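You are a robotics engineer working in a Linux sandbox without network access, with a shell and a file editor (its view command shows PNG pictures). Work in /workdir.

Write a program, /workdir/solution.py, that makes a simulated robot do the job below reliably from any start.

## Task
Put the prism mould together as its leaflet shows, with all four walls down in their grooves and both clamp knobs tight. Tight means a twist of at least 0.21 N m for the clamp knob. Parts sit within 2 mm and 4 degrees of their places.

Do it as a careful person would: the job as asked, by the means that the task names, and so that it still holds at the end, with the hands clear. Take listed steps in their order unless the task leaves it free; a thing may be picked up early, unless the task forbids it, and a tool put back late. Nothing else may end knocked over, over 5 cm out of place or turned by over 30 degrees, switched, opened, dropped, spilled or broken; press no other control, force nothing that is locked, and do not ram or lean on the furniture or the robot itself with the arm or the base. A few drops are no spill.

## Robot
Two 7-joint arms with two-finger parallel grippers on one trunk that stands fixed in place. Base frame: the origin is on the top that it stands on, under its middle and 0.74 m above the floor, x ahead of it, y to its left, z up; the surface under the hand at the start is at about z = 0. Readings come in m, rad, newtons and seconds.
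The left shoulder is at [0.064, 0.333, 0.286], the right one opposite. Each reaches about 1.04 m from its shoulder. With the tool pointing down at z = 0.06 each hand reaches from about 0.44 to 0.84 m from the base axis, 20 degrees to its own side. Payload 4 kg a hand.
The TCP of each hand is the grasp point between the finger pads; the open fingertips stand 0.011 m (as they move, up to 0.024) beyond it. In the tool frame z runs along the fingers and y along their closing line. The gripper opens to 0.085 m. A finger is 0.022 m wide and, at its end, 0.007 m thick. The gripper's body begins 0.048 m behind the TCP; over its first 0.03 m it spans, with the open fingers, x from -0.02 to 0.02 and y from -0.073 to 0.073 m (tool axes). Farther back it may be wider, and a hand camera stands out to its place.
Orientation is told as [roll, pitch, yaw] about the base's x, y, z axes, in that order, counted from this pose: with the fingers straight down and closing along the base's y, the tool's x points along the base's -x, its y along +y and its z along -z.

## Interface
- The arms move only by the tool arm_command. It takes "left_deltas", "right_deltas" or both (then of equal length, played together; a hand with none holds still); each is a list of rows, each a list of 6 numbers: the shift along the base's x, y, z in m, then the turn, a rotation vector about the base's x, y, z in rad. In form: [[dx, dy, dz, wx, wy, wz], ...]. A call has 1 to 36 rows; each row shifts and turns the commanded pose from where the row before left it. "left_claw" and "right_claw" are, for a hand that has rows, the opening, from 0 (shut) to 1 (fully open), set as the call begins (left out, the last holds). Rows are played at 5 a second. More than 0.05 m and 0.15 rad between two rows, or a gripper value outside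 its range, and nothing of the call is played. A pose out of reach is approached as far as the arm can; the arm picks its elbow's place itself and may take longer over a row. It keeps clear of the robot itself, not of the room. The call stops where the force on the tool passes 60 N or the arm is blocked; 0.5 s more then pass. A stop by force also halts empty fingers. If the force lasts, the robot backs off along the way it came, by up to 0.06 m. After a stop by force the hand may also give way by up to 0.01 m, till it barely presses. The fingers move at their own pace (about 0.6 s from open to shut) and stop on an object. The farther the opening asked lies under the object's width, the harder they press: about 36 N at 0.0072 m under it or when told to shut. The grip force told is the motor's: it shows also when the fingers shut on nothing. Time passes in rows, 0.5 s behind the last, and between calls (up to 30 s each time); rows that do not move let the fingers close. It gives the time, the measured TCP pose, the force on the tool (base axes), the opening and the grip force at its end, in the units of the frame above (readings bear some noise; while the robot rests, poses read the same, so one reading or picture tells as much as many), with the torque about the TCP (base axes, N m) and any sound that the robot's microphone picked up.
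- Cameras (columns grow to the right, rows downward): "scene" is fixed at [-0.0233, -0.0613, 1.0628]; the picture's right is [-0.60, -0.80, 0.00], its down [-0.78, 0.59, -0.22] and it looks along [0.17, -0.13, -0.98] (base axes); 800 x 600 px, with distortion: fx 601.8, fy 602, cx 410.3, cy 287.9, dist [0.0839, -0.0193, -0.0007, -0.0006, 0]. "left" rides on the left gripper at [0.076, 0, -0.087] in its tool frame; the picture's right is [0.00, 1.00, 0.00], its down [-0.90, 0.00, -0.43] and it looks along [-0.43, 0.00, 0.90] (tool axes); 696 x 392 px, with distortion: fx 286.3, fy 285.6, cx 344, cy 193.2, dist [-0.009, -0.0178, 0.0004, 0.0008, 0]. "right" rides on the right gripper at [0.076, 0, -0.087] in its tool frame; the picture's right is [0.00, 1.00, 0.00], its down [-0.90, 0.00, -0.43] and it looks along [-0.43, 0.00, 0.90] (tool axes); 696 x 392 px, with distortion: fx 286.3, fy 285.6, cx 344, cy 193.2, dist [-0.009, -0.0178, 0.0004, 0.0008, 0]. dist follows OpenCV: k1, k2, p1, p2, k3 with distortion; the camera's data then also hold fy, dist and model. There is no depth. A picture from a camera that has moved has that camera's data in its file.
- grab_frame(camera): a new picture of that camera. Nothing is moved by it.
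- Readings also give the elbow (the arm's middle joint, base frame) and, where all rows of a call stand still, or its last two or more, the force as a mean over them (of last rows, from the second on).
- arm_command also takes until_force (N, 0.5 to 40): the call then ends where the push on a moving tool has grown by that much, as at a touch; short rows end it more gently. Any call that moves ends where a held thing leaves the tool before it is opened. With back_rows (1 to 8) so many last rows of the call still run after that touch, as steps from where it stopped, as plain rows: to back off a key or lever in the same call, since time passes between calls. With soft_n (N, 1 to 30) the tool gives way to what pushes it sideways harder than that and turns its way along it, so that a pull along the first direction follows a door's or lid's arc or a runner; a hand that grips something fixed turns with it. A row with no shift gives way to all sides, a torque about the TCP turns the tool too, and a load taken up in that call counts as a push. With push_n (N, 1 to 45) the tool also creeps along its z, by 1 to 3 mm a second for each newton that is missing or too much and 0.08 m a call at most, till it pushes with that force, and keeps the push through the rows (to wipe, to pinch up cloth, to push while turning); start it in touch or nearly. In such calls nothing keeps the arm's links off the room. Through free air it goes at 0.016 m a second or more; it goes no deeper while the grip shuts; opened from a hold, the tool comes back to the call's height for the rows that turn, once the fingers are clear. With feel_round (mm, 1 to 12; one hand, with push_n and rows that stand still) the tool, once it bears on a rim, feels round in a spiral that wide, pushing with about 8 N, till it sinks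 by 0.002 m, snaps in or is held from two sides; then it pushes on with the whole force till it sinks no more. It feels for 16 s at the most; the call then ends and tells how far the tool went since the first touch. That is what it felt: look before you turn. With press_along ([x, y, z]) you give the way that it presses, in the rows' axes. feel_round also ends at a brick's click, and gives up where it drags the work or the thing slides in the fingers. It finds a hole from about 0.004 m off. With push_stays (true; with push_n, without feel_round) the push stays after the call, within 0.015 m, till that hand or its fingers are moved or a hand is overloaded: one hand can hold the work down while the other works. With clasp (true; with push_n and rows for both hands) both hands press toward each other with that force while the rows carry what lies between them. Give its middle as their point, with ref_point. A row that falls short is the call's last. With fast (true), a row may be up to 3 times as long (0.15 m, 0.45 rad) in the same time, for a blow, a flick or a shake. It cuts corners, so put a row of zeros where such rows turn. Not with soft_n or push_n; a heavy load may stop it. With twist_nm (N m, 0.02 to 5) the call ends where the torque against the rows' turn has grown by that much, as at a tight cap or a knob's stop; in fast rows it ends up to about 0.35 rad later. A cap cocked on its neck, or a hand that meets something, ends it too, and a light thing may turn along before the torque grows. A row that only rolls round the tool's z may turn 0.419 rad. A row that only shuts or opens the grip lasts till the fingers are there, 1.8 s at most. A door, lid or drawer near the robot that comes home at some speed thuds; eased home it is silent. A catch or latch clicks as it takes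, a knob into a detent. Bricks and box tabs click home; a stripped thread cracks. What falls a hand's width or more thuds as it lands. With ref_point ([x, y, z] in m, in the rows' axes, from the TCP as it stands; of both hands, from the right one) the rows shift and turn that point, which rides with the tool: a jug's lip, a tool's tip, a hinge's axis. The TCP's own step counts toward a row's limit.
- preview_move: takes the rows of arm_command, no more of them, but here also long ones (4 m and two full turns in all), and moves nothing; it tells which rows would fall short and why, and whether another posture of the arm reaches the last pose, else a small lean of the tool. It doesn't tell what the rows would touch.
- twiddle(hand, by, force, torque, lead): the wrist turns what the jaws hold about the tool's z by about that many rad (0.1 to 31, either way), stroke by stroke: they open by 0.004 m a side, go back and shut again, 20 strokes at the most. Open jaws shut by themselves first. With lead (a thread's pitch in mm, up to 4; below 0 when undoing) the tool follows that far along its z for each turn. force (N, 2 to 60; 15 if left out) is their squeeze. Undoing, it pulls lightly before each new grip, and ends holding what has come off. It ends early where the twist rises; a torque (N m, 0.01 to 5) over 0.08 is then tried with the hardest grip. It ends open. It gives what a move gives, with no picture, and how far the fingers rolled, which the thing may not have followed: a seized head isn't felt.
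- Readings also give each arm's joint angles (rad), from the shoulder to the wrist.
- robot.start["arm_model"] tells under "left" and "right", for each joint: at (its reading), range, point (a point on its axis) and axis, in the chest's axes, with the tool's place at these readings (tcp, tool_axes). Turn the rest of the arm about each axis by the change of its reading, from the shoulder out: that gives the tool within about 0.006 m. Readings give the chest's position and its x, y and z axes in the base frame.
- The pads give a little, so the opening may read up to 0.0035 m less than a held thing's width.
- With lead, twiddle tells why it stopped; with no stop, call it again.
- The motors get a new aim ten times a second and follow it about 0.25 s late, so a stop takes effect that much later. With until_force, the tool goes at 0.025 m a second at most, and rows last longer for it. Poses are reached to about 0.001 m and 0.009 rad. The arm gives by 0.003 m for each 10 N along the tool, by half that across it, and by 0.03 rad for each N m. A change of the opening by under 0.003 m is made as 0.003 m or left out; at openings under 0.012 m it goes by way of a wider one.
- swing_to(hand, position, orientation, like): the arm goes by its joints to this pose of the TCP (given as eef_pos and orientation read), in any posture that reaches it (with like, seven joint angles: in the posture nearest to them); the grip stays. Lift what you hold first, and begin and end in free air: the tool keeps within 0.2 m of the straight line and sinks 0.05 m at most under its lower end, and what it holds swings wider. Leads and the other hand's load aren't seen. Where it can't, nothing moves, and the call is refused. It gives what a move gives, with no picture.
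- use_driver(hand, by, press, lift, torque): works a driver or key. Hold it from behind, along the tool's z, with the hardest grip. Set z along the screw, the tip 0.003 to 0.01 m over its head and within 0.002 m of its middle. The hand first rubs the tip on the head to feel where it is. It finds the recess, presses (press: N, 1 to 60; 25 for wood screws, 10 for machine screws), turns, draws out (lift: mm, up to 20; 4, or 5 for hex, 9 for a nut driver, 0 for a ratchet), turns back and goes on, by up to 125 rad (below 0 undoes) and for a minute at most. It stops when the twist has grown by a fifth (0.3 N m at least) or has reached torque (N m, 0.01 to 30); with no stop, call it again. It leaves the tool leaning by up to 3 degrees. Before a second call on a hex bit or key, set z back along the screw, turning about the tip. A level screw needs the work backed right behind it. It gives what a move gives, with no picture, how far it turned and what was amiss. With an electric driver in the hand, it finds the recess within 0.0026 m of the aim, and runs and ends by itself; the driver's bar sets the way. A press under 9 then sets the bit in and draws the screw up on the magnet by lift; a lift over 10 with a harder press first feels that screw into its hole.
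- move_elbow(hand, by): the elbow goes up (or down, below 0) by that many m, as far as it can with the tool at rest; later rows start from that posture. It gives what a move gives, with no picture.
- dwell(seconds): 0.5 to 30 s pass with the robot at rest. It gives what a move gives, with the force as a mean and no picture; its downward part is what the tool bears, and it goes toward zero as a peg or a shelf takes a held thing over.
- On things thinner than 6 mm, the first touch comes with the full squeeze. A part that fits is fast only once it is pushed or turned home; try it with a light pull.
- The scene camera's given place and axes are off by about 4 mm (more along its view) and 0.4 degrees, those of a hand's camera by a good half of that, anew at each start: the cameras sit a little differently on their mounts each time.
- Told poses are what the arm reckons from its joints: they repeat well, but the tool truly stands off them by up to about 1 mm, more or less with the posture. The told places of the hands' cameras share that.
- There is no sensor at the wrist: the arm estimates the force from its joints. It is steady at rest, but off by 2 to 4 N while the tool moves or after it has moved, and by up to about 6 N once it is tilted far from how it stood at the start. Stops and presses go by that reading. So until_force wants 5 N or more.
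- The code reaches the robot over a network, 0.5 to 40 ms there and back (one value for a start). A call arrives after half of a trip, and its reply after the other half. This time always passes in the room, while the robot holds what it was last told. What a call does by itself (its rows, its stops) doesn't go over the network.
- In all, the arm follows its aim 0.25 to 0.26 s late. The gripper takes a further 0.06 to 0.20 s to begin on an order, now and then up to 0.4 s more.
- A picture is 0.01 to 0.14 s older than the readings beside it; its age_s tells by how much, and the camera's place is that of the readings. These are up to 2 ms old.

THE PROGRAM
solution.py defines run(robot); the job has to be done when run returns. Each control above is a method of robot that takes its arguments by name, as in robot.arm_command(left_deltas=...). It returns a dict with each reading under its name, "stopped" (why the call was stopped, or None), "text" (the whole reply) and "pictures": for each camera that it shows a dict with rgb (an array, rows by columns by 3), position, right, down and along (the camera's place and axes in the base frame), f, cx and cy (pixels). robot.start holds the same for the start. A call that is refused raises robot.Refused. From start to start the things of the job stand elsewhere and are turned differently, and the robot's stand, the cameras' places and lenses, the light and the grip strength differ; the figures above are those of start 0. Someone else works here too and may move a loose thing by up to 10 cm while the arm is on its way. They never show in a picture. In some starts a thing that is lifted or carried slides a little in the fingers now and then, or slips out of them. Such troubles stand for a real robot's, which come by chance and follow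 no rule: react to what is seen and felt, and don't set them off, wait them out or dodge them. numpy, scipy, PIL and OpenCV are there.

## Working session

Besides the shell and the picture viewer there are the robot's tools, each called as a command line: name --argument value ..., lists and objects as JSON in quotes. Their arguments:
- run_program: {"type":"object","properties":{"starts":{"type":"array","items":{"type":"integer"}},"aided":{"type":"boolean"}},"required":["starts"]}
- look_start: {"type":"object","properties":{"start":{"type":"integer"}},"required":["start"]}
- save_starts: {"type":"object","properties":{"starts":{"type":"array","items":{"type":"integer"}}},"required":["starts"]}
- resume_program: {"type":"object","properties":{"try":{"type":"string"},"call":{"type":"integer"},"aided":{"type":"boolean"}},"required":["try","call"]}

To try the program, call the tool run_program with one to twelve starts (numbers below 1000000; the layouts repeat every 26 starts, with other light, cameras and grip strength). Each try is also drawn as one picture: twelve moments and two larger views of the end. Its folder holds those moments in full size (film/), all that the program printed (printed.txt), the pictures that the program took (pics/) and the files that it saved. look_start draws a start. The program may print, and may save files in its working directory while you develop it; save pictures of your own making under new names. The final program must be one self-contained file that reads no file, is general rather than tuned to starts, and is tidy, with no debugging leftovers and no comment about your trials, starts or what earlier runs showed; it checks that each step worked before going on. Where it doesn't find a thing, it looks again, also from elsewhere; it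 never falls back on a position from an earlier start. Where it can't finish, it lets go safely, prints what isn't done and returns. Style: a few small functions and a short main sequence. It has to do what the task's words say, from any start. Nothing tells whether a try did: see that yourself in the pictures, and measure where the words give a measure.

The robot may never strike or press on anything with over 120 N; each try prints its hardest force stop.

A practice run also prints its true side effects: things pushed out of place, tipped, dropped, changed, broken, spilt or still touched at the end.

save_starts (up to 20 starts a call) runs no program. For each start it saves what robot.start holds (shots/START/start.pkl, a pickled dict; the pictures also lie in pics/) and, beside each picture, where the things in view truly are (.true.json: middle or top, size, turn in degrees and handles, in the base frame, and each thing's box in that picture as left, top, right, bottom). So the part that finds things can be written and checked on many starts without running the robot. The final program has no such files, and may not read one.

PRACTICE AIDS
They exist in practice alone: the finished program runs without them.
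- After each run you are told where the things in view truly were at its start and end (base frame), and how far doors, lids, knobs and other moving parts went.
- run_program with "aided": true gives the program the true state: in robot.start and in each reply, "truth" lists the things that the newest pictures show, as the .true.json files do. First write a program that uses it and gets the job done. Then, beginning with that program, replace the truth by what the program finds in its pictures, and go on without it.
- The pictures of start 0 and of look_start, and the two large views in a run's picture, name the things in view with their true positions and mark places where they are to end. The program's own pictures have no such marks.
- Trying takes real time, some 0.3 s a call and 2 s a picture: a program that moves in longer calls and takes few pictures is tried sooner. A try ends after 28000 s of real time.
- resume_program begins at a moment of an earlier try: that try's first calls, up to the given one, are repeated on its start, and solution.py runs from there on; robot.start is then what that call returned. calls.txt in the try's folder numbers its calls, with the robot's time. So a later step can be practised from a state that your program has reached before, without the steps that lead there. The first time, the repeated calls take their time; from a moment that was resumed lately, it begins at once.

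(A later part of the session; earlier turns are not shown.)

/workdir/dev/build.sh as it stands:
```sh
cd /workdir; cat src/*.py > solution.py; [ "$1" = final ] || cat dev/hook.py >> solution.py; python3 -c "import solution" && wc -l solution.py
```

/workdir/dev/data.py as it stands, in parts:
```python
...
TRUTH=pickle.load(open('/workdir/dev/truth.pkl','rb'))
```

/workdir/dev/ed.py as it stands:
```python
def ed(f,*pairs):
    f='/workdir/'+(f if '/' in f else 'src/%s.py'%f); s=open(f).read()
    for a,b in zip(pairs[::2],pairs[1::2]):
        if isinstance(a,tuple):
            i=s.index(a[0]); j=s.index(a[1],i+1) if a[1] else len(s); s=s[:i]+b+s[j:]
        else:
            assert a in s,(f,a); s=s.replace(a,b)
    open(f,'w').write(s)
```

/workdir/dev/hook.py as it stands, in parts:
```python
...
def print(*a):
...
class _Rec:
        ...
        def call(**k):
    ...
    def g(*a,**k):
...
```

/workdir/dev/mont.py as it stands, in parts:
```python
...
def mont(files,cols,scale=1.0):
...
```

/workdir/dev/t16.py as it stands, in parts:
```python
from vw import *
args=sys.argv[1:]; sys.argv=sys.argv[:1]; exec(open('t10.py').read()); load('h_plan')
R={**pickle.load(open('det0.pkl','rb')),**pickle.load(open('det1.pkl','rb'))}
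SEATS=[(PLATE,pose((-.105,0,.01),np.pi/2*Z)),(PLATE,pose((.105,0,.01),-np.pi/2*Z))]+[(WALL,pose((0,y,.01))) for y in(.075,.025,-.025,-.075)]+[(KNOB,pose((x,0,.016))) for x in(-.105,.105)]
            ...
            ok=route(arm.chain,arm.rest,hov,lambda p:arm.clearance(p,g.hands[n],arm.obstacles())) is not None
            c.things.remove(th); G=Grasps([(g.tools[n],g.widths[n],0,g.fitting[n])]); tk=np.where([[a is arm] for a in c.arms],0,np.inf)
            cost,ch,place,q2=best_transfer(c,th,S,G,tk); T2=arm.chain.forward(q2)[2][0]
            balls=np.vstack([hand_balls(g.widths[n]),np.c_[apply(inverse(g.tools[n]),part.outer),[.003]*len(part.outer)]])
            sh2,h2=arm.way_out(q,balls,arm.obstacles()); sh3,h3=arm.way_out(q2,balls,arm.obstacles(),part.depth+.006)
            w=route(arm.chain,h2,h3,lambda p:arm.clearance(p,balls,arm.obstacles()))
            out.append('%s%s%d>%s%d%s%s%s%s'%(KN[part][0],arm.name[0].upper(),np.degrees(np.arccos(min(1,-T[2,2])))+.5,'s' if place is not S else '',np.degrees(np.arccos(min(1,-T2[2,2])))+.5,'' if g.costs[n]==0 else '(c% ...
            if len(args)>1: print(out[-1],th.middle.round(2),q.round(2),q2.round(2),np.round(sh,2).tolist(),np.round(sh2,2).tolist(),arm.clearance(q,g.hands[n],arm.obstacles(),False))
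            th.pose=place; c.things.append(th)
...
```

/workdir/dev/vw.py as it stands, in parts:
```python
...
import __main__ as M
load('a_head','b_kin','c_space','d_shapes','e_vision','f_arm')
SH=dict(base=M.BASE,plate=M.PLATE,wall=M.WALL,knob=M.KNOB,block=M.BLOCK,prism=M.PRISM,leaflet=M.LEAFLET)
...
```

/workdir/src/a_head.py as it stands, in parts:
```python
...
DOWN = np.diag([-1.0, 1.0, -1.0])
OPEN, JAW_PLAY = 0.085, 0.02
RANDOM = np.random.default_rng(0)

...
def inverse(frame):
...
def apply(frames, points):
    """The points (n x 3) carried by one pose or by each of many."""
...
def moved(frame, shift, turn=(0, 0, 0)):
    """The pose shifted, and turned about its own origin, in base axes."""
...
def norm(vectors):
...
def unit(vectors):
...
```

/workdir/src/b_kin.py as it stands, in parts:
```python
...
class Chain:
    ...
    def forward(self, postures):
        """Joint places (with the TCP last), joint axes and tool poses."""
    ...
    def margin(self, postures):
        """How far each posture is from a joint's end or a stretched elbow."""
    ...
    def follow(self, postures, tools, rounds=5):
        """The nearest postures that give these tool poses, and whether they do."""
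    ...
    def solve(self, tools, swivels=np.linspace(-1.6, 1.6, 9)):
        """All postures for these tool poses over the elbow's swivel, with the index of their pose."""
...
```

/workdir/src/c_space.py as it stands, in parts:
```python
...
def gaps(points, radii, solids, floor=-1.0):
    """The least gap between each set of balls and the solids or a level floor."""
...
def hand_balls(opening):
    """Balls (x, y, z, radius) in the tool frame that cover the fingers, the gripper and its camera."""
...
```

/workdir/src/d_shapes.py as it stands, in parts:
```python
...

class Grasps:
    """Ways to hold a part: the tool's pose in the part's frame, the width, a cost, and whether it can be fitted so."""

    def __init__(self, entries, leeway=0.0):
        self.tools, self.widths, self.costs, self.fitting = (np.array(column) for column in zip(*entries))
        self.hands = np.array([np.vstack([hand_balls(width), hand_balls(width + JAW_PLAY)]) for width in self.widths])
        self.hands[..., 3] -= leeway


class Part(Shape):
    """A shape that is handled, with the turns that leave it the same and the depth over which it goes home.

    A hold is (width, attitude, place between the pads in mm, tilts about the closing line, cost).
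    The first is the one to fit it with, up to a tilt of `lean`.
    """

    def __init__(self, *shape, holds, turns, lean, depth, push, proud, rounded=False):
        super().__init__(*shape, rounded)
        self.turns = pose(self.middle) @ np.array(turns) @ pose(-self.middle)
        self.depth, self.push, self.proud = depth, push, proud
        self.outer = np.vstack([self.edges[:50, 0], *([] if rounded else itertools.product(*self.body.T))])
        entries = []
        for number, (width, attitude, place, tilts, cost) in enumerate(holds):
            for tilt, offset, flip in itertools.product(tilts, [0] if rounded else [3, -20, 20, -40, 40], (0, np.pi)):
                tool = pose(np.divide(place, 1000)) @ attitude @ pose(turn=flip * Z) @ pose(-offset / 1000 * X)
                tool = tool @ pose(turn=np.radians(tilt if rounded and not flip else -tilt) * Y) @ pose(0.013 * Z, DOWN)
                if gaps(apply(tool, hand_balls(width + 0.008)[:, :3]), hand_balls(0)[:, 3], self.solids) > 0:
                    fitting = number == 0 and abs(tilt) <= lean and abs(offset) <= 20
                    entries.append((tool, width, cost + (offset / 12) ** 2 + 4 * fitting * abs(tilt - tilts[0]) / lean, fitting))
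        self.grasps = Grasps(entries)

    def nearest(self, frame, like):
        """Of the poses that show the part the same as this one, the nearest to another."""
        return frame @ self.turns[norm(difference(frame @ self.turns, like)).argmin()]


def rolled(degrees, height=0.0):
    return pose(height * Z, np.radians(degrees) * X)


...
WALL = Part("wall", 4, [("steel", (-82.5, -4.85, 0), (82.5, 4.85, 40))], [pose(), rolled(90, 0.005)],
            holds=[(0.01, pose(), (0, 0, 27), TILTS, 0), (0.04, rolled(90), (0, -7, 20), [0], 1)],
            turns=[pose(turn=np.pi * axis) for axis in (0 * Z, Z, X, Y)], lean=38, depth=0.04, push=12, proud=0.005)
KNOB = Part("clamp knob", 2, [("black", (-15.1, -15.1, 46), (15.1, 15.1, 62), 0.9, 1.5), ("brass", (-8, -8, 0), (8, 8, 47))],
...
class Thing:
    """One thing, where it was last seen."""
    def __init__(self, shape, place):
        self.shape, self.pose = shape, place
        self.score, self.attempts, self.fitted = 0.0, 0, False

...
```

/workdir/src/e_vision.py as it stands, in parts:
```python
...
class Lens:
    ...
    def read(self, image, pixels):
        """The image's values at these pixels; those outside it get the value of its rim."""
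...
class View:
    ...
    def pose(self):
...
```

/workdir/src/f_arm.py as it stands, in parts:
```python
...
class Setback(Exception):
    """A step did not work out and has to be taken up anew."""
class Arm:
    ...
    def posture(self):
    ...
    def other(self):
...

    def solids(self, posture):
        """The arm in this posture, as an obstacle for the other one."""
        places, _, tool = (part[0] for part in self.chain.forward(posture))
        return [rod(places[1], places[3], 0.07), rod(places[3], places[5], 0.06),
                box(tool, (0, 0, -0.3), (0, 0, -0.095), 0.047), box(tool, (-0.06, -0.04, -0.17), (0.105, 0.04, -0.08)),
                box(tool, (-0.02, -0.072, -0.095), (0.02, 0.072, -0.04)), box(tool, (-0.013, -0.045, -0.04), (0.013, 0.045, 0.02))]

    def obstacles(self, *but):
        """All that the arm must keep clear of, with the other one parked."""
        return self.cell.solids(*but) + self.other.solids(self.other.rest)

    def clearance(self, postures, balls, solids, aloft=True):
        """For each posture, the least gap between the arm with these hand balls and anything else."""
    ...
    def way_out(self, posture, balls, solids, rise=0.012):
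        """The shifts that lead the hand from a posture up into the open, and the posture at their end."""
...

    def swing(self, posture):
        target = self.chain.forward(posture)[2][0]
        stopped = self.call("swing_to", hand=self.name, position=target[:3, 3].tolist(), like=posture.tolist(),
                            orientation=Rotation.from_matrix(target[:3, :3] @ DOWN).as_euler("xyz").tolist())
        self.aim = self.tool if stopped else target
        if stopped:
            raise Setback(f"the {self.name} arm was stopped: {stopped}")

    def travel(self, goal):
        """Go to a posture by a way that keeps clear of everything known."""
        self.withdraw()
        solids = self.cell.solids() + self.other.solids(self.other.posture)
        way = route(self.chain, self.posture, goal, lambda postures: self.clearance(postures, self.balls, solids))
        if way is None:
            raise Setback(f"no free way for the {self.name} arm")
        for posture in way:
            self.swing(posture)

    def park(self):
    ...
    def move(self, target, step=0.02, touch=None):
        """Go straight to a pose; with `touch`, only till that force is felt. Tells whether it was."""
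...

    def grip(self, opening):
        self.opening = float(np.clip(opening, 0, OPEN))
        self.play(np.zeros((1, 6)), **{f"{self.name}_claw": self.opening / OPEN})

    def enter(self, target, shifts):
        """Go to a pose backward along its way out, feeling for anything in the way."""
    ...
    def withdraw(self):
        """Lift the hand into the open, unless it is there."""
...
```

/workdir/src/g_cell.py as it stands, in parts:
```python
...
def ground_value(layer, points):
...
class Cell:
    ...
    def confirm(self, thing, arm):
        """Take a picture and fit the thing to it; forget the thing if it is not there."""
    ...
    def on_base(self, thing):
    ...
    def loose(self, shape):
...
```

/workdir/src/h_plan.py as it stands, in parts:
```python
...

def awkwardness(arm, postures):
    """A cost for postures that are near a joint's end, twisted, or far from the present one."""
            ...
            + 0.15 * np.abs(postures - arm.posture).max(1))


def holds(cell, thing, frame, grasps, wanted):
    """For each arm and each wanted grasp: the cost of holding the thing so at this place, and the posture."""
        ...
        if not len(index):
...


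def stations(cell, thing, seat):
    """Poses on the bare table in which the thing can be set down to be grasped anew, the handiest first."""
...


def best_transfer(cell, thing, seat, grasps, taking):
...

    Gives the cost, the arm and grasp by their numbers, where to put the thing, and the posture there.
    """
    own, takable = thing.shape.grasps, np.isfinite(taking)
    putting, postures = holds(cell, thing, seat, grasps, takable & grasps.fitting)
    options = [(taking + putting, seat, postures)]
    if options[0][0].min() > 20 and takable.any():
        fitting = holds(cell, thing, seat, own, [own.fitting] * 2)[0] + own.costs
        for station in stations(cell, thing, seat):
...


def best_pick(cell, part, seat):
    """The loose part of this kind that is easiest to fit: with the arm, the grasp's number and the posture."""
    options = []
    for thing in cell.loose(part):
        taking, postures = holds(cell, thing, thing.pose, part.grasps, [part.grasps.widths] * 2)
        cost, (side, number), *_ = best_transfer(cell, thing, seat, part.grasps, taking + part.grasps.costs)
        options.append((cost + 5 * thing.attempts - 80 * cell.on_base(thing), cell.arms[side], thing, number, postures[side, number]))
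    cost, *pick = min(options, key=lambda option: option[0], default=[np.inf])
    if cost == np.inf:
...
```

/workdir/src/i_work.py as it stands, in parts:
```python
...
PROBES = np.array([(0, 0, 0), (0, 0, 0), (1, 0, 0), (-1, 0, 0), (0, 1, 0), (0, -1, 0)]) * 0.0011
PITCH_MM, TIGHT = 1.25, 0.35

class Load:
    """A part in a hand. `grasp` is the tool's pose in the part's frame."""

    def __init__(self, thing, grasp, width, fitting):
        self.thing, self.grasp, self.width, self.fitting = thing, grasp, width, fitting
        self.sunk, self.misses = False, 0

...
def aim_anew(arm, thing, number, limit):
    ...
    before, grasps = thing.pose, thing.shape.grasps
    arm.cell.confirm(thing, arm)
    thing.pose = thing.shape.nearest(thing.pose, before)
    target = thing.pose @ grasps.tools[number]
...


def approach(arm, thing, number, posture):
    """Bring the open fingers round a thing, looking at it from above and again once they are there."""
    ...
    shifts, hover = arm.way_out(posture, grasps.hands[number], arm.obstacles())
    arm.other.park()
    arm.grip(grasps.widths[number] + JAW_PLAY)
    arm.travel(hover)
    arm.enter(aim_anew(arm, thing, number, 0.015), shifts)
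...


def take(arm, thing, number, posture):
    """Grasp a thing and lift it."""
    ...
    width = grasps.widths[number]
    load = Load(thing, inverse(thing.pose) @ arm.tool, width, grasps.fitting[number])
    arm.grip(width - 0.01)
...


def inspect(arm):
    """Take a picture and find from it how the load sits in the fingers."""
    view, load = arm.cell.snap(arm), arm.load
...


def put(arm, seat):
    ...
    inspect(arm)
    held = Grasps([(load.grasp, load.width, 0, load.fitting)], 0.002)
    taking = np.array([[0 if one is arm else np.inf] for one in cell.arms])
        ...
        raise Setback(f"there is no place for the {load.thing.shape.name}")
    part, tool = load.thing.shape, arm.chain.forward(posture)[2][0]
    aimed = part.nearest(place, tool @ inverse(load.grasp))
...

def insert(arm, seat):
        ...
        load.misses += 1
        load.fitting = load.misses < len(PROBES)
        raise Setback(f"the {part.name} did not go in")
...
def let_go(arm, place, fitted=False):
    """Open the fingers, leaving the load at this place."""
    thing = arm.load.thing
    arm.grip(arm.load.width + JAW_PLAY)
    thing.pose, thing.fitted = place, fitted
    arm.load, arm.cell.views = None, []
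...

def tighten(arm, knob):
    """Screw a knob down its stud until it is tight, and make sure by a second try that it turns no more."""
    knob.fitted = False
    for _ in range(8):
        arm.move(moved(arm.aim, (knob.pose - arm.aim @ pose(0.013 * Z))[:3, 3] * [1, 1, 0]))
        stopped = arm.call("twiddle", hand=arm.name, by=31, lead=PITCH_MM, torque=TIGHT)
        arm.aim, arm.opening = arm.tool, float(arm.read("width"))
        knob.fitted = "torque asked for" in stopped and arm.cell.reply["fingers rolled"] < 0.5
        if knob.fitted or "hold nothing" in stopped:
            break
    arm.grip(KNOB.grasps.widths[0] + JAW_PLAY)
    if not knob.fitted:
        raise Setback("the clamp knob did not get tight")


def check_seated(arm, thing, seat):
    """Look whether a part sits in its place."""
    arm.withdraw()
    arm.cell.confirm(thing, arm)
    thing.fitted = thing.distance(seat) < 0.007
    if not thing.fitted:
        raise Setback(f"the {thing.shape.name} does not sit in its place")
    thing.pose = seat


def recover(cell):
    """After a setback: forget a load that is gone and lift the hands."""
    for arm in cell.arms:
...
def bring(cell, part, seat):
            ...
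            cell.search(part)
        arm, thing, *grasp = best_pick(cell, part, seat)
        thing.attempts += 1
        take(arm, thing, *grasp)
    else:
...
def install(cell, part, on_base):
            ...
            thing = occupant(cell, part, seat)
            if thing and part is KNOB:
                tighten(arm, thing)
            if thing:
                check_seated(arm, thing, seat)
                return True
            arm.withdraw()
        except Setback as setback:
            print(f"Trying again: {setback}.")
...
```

```bash
cd /workdir/dev; python3 - <<'E'
from ed import ed
ed('a_head','OPEN, JAW_PLAY = 0.085, 0.02','OPEN, JAW_PLAY = 0.085, 0.02\nPADS, EYE = np.array([0, 0, 0.013]), np.array([0.076, 0, -0.087])')
ed('d_shapes',('            for tilt, offset, flip in','        self.grasps = Grasps(entries)'),'''            offsets = [0] if rounded else [3, -20, 20, -40, 40][number > 0:]
            for tilt, offset, flip in itertools.product(tilts, offsets, (0, np.pi)):
                tool = pose(np.divide(place, 1000)) @ attitude @ pose(turn=flip * Z) @ pose(-offset / 1000 * X)
                tool = tool @ pose(turn=np.radians(tilt if rounded and not flip else -tilt) * Y) @ pose(PADS, DOWN)
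                if gaps(apply(tool, hand_balls(width + 0.008)[:, :3]), hand_balls(0)[:, 3], self.solids) > 0:
                    fitting = number == 0 and abs(tilt) <= lean and abs(offset) <= 20
                    end_on = rounded and abs(tool[2, :3] @ unit(EYE - PADS)) > 0.9
                    extra = (offset / 12) ** 2 + 4 * fitting * abs(tilt - tilts[0]) / lean + 3 * end_on
                    entries.append((tool, width, cost + extra, "fit" if fitting else "pass" if number and not rounded else "move"))
''',
'''the width, a cost, and whether it can be fitted so."""''','''the width, a cost and a use.

    The use tells whether the part, held so, can be fitted, only be moved, or has to be passed to the other hand.
    """''','self.costs, self.fitting = (','self.costs, self.uses = (',
'(0, -7, 20)','(0, -6.3, 20)',
'self.score, self.attempts, self.fitted = 0.0, 0, False','self.score, self.attempts, self.fitted, self.turned = 0.0, 0, False, 0.0')
ed('f_arm',('    def swing(','    def travel('),'''    def swing(self, posture, halvings=3):
        """Go to a posture by the joints; a swing that is refused is made in halves."""
        target = self.chain.forward(posture)[2][0]
        try:
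            stopped = self.call("swing_to", hand=self.name, position=target[:3, 3].tolist(), like=posture.tolist(),
                                orientation=Rotation.from_matrix(target[:3, :3] @ DOWN).as_euler("xyz").tolist())
        except Setback:
            if not halvings:
                raise
            for stage in (self.posture + posture) / 2, posture:
                self.swing(stage, halvings - 1)
            return
        self.aim = self.tool if stopped else target
        if stopped or np.abs(self.posture - posture).max() > 0.6:
            raise Setback(f"the {self.name} arm did not get there: {stopped or 'it took another posture'}")

''',
'''        return [rod(places[1], places[3], 0.07), rod(places[3], places[5], 0.06),
''','''        held = Thing(self.load.thing.shape, tool @ inverse(self.load.grasp)).solids if self.load else []
        return [rod(places[1], places[3], 0.07), rod(places[3], places[5], 0.06), *held,
''',
'self.other.solids(self.other.rest)','self.other.solids(self.other.rest)')
ed('h_plan',
('def holds(','def stations'),'''def arm_holds(arm, thing, frame, grasps, wanted, solids):
    """For each wanted grasp: the cost of holding the thing so at this place, and the arm's posture."""
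    costs, chosen = np.full(len(grasps.tools), np.inf), np.zeros((len(grasps.tools), 7))
    tools = ((frame @ thing.shape.turns)[:, None] @ grasps.tools[wanted]).reshape(-1, 4, 4)
    downward = tools[:, 2, 2] < -0.3
    postures, index = arm.chain.solve(tools[downward], np.linspace(-1.2, 1.2, 5))
    if len(index):
        numbers, tools = np.resize(np.flatnonzero(wanted), len(tools))[downward][index], tools[downward][index]
        room = arm.clearance(postures, grasps.hands[numbers], solids, False)
        raised, liftable = arm.chain.follow(postures, pose((thing.shape.depth + 0.01) * Z) @ tools)
        cost = 8 * (1 + tools[:, 2, 2]) + 0.012 / np.maximum(room, 1e-6) + awkwardness(arm, postures)
        cost += RANDOM.uniform(0, 1.5 * thing.attempts, len(grasps.tools))[numbers] + RANDOM.uniform(0, thing.attempts)
        cost[(room < 0.0012) | ~liftable | (arm.chain.margin(raised) < 0.01)] = np.inf
        order = np.argsort(-cost)
        costs[numbers[order]], chosen[numbers[order]] = cost[order], postures[order]
    return costs, chosen


def holds(cell, thing, frame, grasps, wanted):
    """The same for both arms, each with the other one parked."""
    wanted = np.broadcast_to(wanted, (2, len(grasps.tools)))
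    both = [arm_holds(arm, thing, frame, grasps, own, arm.obstacles(thing)) for arm, own in zip(cell.arms, wanted)]
    return [np.array(column) for column in zip(*both)]


''','takable & grasps.fitting','takable & (grasps.uses == "fit")',
'''    options = [(taking + putting, seat, postures)]
    if options[0][0].min() > 20 and takable.any():''','''    options = [(taking + putting, seat, postures), (np.where(grasps.uses == "pass", taking + 30, np.inf), None, postures)]
    takable &= grasps.uses != "pass"
    if options[0][0].min() > 20 and takable.any():''','[own.fitting] * 2','own.uses == "fit"','[part.grasps.widths] * 2','True',
'where to put the thing, and','where to put the thing (None: in the other hand), and',
'def best_pick(','''def meeting(giver):
    """Where the other hand can take over the load: the giver's posture, the taker's, and the number of its grasp."""
    taker, load, grasps = giver.other, giver.load, giver.load.thing.shape.grasps
    frames = np.array([pose(RANDOM.uniform([0.25, -0.25, 0.15], [0.6, 0.25, 0.3]), RANDOM.uniform(0, 2 * np.pi) * Z)
                       @ rolled(RANDOM.uniform(-60, 60)) for _ in range(300)])
    postures, index = giver.chain.solve(frames @ load.grasp, np.array([-0.6, 0, 0.6]))
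    backed, can_back = giver.chain.follow(postures, frames[index] @ load.grasp @ pose(-0.07 * Z))
    room = np.minimum(*(giver.clearance(ends, load.balls, giver.obstacles()) for ends in (postures, backed)))
    costs = awkwardness(giver, postures) + 15 * frames[index, 2, 3]
    costs[~can_back | (giver.chain.margin(backed) < 0.05) | (room < 0.015)] = np.inf
    options = []
    for best in np.argsort(costs)[:40]:
        solids = giver.cell.solids() + giver.solids(postures[best], False)
        taking, reaching = arm_holds(taker, load.thing, frames[index[best]], grasps, grasps.uses != "pass", solids)
        number = np.argmin(taking + grasps.costs)
        options.append((costs[best] + taking[number] + grasps.costs[number], postures[best], reaching[number], number))
    return cheapest(options, "the hands cannot meet")


def cheapest(options, trouble):
    cost, *choice = min(options, key=lambda option: option[0], default=[np.inf])
    if cost == np.inf:
        raise Setback(trouble)
    return choice


def best_pick(''',
('    cost, *pick = min(',None),'''    return cheapest(options, f"no {part.name} can be reached")
''')
ed('f_arm','def solids(self, posture):','def solids(self, posture, loaded=True):','if self.load else []','if self.load and loaded else []')
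ed('i_work','width, fitting','width, use','self.fitting =','self.use =','grasps.fitting[number]','grasps.uses[number]','0, load.fitting)','0, load.use)',
'load.fitting = load.misses < len(PROBES)','load.use = "fit" if load.misses < len(PROBES) else "move"',
'    arm.cell.confirm(thing, arm)\n    thing.pose = thing.shape.nearest','    if not thing.fitted:\n        arm.cell.confirm(thing, arm)\n    thing.pose = thing.shape.nearest',
('def take(','def inspect'),'''def grasp(arm, thing, number):
    """Shut the fingers on a thing that lies between them."""
    grasps = thing.shape.grasps
    load = Load(thing, inverse(thing.pose) @ arm.tool, grasps.widths[number], grasps.uses[number])
    arm.grip(load.width - 0.01)
    arm.cell.views = []
    if abs(arm.read("width") - load.width) > 0.003:
        arm.grip(load.width + JAW_PLAY)
        raise Setback(f"the fingers did not shut on the {thing.shape.name}")
    arm.load = load


def take(arm, thing, number, posture):
    """Grasp a thing and lift it."""
    approach(arm, thing, number, posture)
    grasp(arm, thing, number)
    arm.cell.things.remove(thing)
    arm.load.sunk = arm.cell.on_base(thing)
    arm.withdraw()


def hand_over(giver):
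    """Pass the load to the other hand, which takes it the right way up."""
    taker, thing, grasps = giver.other, giver.load.thing, giver.load.thing.shape.grasps
    giving, taking, number = meeting(giver)
    giver.travel(giving)
    shifts, hover = taker.way_out(taking, grasps.hands[number], giver.cell.solids() + giver.solids(giving))
    taker.grip(grasps.widths[number] + JAW_PLAY)
    taker.travel(hover)
    inspect(giver)
    thing.pose = thing.shape.nearest(thing.pose, taker.chain.forward(taking)[2][0] @ inverse(grasps.tools[number]))
    taker.enter(thing.pose @ grasps.tools[number], shifts)
    grasp(taker, thing, number)
    giver.grip(giver.load.width + JAW_PLAY)
    giver.load = None
    giver.move(giver.aim @ pose(-0.07 * Z))


''',
'''    part, tool = load.thing.shape, arm.chain''','''    if place is None:
        return hand_over(arm)
    part, tool = load.thing.shape, arm.chain''',
'''    inspect(arm)
    held =''','''    arm.other.park()
    inspect(arm)
    held =''',
('def tighten(','def check_seated'),'''def tighten(arm, knob):
    """Screw a knob down its stud until it is tight, and make sure by a second try that it turns no more."""
    cell, grasps = arm.cell, KNOB.grasps
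    if norm((arm.tool - knob.pose @ grasps.tools[0])[:3, 3]) > 0.02:
        costs, postures = holds(cell, knob, knob.pose, grasps, grasps.uses == "fit")
        side, number = cheapest([(cost, *choice) for choice, cost in np.ndenumerate(costs + grasps.costs)], "the knob is out of reach")
        arm = cell.arms[side]
        approach(arm, knob, number, postures[side, number])
    for _ in range(8):
        arm.move(moved(arm.aim, (knob.pose - arm.aim @ pose(PADS))[:3, 3] * [1, 1, 0]))
        stopped = arm.twiddle(31, lead=PITCH_MM, torque=TIGHT)
        turn = cell.reply["fingers rolled"]
        knob.turned += turn
        if "torque asked for" in stopped and turn < 0.5:
            if knob.turned > 0.6 * THREAD:
                return arm.grip(grasps.widths[0] + JAW_PLAY)
            arm.twiddle(-knob.turned - 2, lead=-PITCH_MM)
        elif "hold nothing" not in stopped and knob.turned < 2 * THREAD:
            continue
        knob.fitted, knob.turned = False, 0.0
        break
    knob.attempts += 1
    arm.grip(grasps.widths[0] + JAW_PLAY)
    raise Setback("the clamp knob did not screw down")


''','PITCH_MM, TIGHT = 1.25, 0.35','PITCH_MM, THREAD, TIGHT = 1.25, 38.0, 0.35',
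'''            if thing and part is KNOB:
                tighten(arm, thing)
            if thing:
                check_seated(arm, thing, seat)
                return True
            arm.withdraw()
''','''            if thing:
                (tighten if part is KNOB else check_seated)(arm, thing)
                return True
''','def check_seated(arm, thing, seat):','def check_seated(arm, thing):','''place."""
    arm.withdraw()
''','''place."""
    seat = thing.pose
    arm.withdraw()
''','arm, thing, *grasp = best_pick','arm, thing, *hold = best_pick','take(arm, thing, *grasp)','take(arm, thing, *hold)',
'''    arm.other.park()
    arm.grip(grasps''','''    arm.other.park()
    arm.withdraw()
    arm.grip(grasps''')
ed('f_arm','    def grip(','''    def twiddle(self, by, **options):
        stopped = self.call("twiddle", hand=self.name, by=by, **options)
        self.aim, self.opening = self.tool, float(self.read("width"))
        return stopped

    def grip(''')
ed('dev/t16.py',"from vw import *\nargs=sys.argv[1:]; sys.argv=sys.argv[:1]; exec(open('t10.py').read()); load('h_plan')","from vw import *\nargs=sys.argv[1:]; sys.argv=sys.argv[:1]; exec(open('t10.py').read()); load('h_plan'); CASES=[]",'g.fitting[n]','g.uses[n]',
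"            c.things.remove(th);","            CASES.append((s,arm.name,arm.rest,hov,g.hands[n],arm.obstacles(),c.floor))\n            c.things.remove(th);",
"            out.append('%s%s%d>","            CASES.append((s,arm.name,h2,h3,balls,arm.obstacles(),c.floor))\n            out.append('%s%s%d>")
open('t16.py','a').write("if len(args)==1: pickle.dump(CASES,open(f'routes{args[0]}.pkl','wb'))\n")
E
sh build.sh; export OMP_NUM_THREADS=1; (python3 t16.py 0 > o0.txt 2>&1 &) ; timeout 570 python3 t16.py 1 > o1.txt 2>&1; sleep 5; cat o0.txt o1.txt | sed 's/ [pw][LR]12>12//g' | cut -c1-220
```

```text
1518 solution.py
0 0 13(c0) pR12>s12(c0)(c0)(c0)(c0)(c0)(c0) kR37>s44 kR0>0 kR49>s32 kL2>2(c1)
28 2 11(c0)(c0)(c0)(c0)(c0)(c0) kR37>s44 kR0>0 kR25>s56 kR0>0
30 4 12(c0) pR0>0(c1)(c0)(c0)(c0)(c0) kR37>s44 kR0>0 kR42>s44~2 kR0>0
32 6 11(c0) pR25>25(c1)~2(c0)(c0)(c0) wR25>25(c1) kR37>s44(c2)~2 kR0>0 kR41>s60(c4) kR0>0
34 8 10(c0)(c0)~2(c0)(c0)(c0)(c0) kR49>s32 kR0>0 kR49>s32 kR0>0
36 10 10(c0)(c0)(c0)(c0)(c0)(c0) kR37>s44 kR0>0 kR56>s44~2 kR0>0
38 12 22(c0)(c0)(c0)(c0)~2(c0) wL25>25(c1) kR37>s44 kR0>0 kL44>s56 NOWAY1~2 kR0>0~2
40 14 12(c0)(c0)(c0)(c0)(c0) wR25>25(c4) kR26>s56 kR0>0~2 kR14>s14 kR37>s44 kR0>0
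42 16 10(c0)(c0)(c0)(c0)(c0) wL25>25(c1) kR37>s44 NOWAY2 kR0>0 FAIL knob[]
44 18 11(c0)(c0)(c0)(c0)(c0) FAIL wall[[0.02, -0.09, 0.02]] kR25>s56 kR0>0 kR37>s44(c2) kR4>4(c3)
46 20 9(c0)(c0)(c0)(c0)(c0)(c0) kR37>s44 kR0>0 kR37>s44(c2) kR0>0
48 22 20(c0)(c3) NOWAY1 NOWAY2(c0)(c0)(c0) FAIL wall[[0.86, -0.13, 0.02]] kL37>s44~2 kR0>0 kR26>s56~2 kR0>0
51 25 12(c0)(c0)(c0)~2(c0)(c0) wR25>25(c1) kR50>s32~2 kR0>0 kR38>s9(c3) kR37>s44 kR0>0
1 1 40(c0)(c0)(c0)(c0)(c0) wR25>25(c1)~2 kR38>s44(c2) kR0>0 NOWAY2 kR16>s14~2 kR1>s1~2 kR25>s56 NOWAY2~2 kR0>0
29 3 12(c0)(c0)(c0)(c0)(c0)(c0) kR23>s44(c2) kR0>0 kR21>s60(c4) kR0>0
31 5 11(c0) pR25>25(c1)(c0)(c0)(c0) wR0>0(c1) kR37>s44 kR0>0 kR37>s44 kR0>0
7 7 9(c0)(c3)~2(c0)(c0)(c0) wR0>0(c1) kR49>s32~2 kR0>0 kR20>s68 kR0>0
35 9 9(c0)(c0)(c0)(c0)(c0)(c3)~2 kR25>s56 kR0>0 kR26>s56 kR0>0
37 11 10(c0)(c0)(c0)(c0)(c0)(c0) kR37>s44 kR0>0 kR49>s32 kR0>0
13 13 18(c0)(c0)(c0)~2(c0)~2 wL25>25(c4) NOWAY1 NOWAY2~3 FAIL wall[[-0.1, -0.02, 0.02]] kR40>s60(c4)~2 kR0>0 kR19>s68(c2) kR0>0
41 15 11(c0) pR0>0(c1)(c0)(c0)(c0)(c0) kL49>s32~2 kR0>0 kR49>s32(c2) kR0>0
43 17 9(c0)(c0)(c0)(c0)(c0) wL25>25(c1) kR26>s56 kR0>0 kL37>s44(c2)~2 kR0>0~2
45 19 11(c0)(c0)(c0)(c0)(c0)(c0) kR37>s44(c2) kR0>0 kR38>s44(c2)~2 kR0>0
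47 21 12(c0) pR12>s12(c0)(c0)(c0)(c0)(c0)(c0) kR49>s32 kR0>0 kR37>s44 kR0>0
49 23 9(c0)(c0)(c0)(c0)(c0) wR25>25(c1) kR25>s56 kR0>0 kR41>s60(c4) kR0>0
```

```bash
cd /workdir/dev; cat > t26.py <<'E'
from at import *
ims=[]
R={**pickle.load(open('det0.pkl','rb')),**pickle.load(open('det1.pkl','rb'))}
SH=dict(base=BASE,plate=PLATE,wall=WALL,knob=KNOB,block=BLOCK,prism=PRISM,leaflet=LEAFLET)
for s in map(int,sys.argv[1:]):
    th=[Thing(SH[k],T) for k,T in R[s][0] if k in('knob','leaflet','block')]+[Thing(SH[k],T) for k,T in TRUTH[s%26] if k not in('knob','leaflet','block')]
    G=np.stack(np.meshgrid(np.arange(1,-.25,-.003),np.arange(.68,-.68,-.003),[0],indexing='ij'),-1)[:,:,0]
    im=np.full((*G.shape[:2],3),255,np.uint8); im[ground_value(R[s][2]>.5*R[s][1]+.03,G)]=(215,235,240)
    body=MAST+[rod((.06,y,0),(.06,y,.2),.047) for y in(.33,-.33)]
    for t in th:
        for z in np.arange(.005,.27 if t.shape is LEAFLET else .04,.005): im[gaps((G+z*Z)[...,None,:],0,t.solids)<.0015]=dict(wall=(0,0,200),base=(150,150,150),leaflet=(0,160,0)).get(t.shape.name,(0,0,0) if t.shape is KNOB else (200,120,0))
    for z,f in((.01,.5),(.1,.75)): m=gaps((G+z*Z)[...,None,:],0,body)<=0; im[m]=im[m]*f
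    cv2.putText(im,str(s%26),(5,20),0,.6,0,2); ims.append(im)
cv2.imwrite('m1.png',mont(ims,3))
E
OMP_NUM_THREADS=1 python3 t26.py 13 44 48 1 38 42
```

```text
(no output)
```

View /workdir/dev/m1.png

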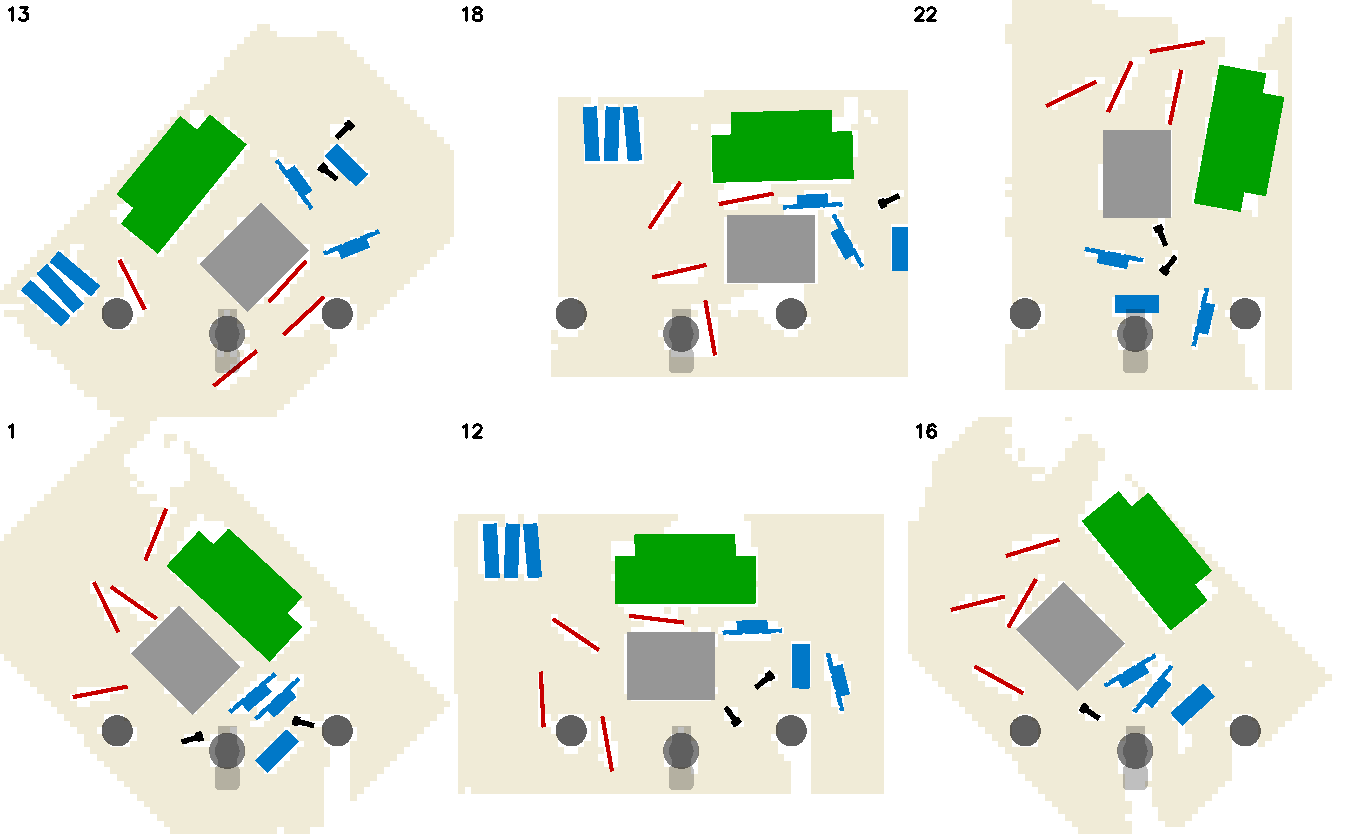

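```bash
cd /workdir/dev; python3 - <<'E'
from ed import ed
ed('d_shapes',('class Grasps:','    def nearest'),'''class Grasps:
    """Ways to hold a part: the tool's pose in the part's frame before and after the pads square it, the width, a cost and a use.

    The use tells whether the part, held so, can be fitted, only be moved, or has to be passed to the other hand.
    """

    def __init__(self, entries, leeway=0.0):
        self.tools, self.squared, self.widths, self.costs, self.uses = (np.array(column) for column in zip(*entries))
        self.hands = np.array([np.vstack([hand_balls(width), hand_balls(width + JAW_PLAY)]) for width in self.widths])
        self.hands[..., 3] -= leeway


class Part(Shape):
    """A shape that is handled, with the turns that leave it the same and the depth over which it goes home.

    A hold is (width, attitude, place between the pads in mm, tilts about the closing line, cost). The first is the one to
    fit the part with, up to a tilt of `slant`; the hand may come to it with one of the `leans` across the part.
    """

    def __init__(self, *shape, holds, turns, slant, depth, push, proud, leans=(0,), rounded=False):
        super().__init__(*shape, rounded)
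        self.turns = pose(self.middle) @ np.array(turns) @ pose(-self.middle)
        self.depth, self.push, self.proud = depth, push, proud
        self.outer = np.vstack([self.edges[:50, 0], *([] if rounded else itertools.product(*self.body.T))])
        entries = []
        for number, (width, attitude, place, tilts, cost) in enumerate(holds):
            offsets, hand = [0] if rounded else [3, -20, 20, -40, 40][number > 0:], hand_balls(width + JAW_PLAY)
            for tilt, offset, lean, flip in itertools.product(tilts, offsets, [0] if number else leans, (0, np.pi)):
                tool = attitude @ pose(turn=flip * Z) @ pose(-offset / 1000 * X)
                tool = tool @ pose(turn=np.radians(tilt if rounded and not flip else -tilt) * Y) @ pose(PADS, DOWN)
                tool, squared = pose(np.divide(place, 1000)) @ [rolled(lean), pose()] @ tool
                if gaps(apply(tool, hand[:, :3]), hand[:, 3], self.solids) > 0.001 and not (lean and flip):
                    fitting = number == 0 and abs(tilt) <= slant and abs(offset) <= 20
                    end_on = rounded and abs(tool[2, :3] @ unit(EYE - PADS)) > 0.9
                    extra = (offset / 12) ** 2 + 4 * fitting * abs(tilt - tilts[0]) / slant + 3 * end_on + 2.5 * abs(lean) ** 0.5
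                    entries.append((tool, squared, width, cost + extra, "fit" if fitting else "pass" if number and not rounded else "move"))
        self.grasps = Grasps(entries)

''','lean=38','slant=38','lean=6','slant=6','proud=0.005)','proud=0.005,\n            leans=(0, -15, 15, -24, 24, -32, 32))')
ed('h_plan','own.uses == "fit")[0]','(own.uses == "fit") & (own.costs < PLAIN))[0]',
'def awkwardness','PLAIN = 7\n\n\ndef awkwardness',
('    for thing in cell.loose(part):','        cost, (side'),'''    for wanted, thing in itertools.product((part.grasps.costs < PLAIN, part.grasps.costs >= PLAIN), cell.loose(part)):
        if any(option[2] is thing and option[0] < 20 - 5 * thing.attempts for option in options):
            continue
        taking, postures = holds(cell, thing, thing.pose, part.grasps, wanted)
''')
ed('i_work','Load(thing, inverse(thing.pose) @ arm.tool, grasps.widths[number], grasps.uses[number])','Load(thing, grasps.squared[number] @ inverse(thing.pose @ grasps.tools[number]) @ arm.tool, grasps.widths[number], grasps.uses[number])','Grasps([(load.grasp, ','Grasps([(load.grasp, load.grasp, ')
ed('dev/t16.py','Grasps([(g.tools[n],','Grasps([(g.squared[n],g.squared[n],','apply(inverse(g.tools[n]),part.outer)','apply(inverse(g.squared[n]),part.outer)','g.costs[n]==0','g.costs[n]<.5',"if len(args)>1: print(","if len(args)>1 and ('NOWAY' in out[-1] or g.costs[n]>5): print(")
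E
export OMP_NUM_THREADS=1; python3 t16.py x 13 44 48 | sed 's/ [pw][LR]12>12//g;s/  */ /g' | cut -c1-300
```

```text
wL25>25(c4) NOWAY1 NOWAY2~3 [ 0.05 -0.23 0.02] [1.75 0.81 0. 1.73 0.83 0.47 1.49] [ 0.6 1.33 -1.28 1.38 0.88 1.54 -1.08] [[0.0, 0.0, 0.01], [-0.01, 0.03, 0.09], [0.01, 0.04, 0.16]] [[0.0, 0.0, 0.01], [-0.01, 0.03, 0.09], [0.01, 0.04, 0.16]] [0.0049]
wR50>s50(c3) NOWAY1~2 [-0.1 -0.02 0.02] [ 2.44 1.23 0.64 1.2 -0.33 1.72 0.46] [ 2.36 1. -0. 1.66 -0.05 1.35 -0.03] [[0.0, 0.0, 0.01], [-0.07, 0.0, 0.08]] [[0.0, 0.0, 0.01], [-0.07, 0.0, 0.08]] [0.01]
wR12>12 NOWAY1 [-0.12 -0.18 0.02] [ 2.41 0.55 -0. 2.32 -0.05 0.48 -0.07] [ 1.3 0.47 -0. 2.47 0.55 0.35 0.52] [[0.0, 0.0, 0.09]] [[0.0, 0.0, 0.09]] [0.0142]
13 13 54~2~2 wL25>25(c4) NOWAY1 NOWAY2~3 wR50>s50(c3) NOWAY1~2 NOWAY1 kR40>s60(c4)~2 kR0>0 kR19>s68(c2) kR0>0
wR40>38(c12) NOWAY1 [ 0.02 -0.09 0.02] [ 2.58 0.78 0. 2.44 1.14 0.67 -0.52] [1.14 0.71 0. 2.39 0.41 0.7 0.03] [[0.0, 0.0, 0.01], [-0.0, -0.03, 0.09]] [[0.0, 0.0, 0.09]] [0.007]
44 18 28 wR40>38(c12) NOWAY1 kR25>s56 kR0>0 kR37>s44(c2) kR4>4(c3)
pL12>12(c3) NOWAY1 NOWAY2 [ 0.05 -0.21 0.02] [1.75 0.8 0. 1.6 0.31 0.76 1.39] [ 0.64 0.64 0. 1.95 -0.39 0.46 -1.87] [[0.0, 0.0, 0.09]] [[0.0, 0.0, 0.09]] [0.005]
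wR27>12(c12) [ 0.86 -0.13 0.02] [ 0.16 1.25 -0. 0.66 -0.29 0.84 -1.36] [ 0.68 1.02 -0. 1.06 -0.14 1.23 -0.62] [[0.0, 0.0, 0.01], [-0.07, 0.0, 0.08]] [[0.0, 0.0, 0.09]] [0.0083]
48 22 33(c3) NOWAY1 NOWAY2 wR27>12(c12) kL37>s44~2 kR0>0 kR26>s56~2 kR0>0
```

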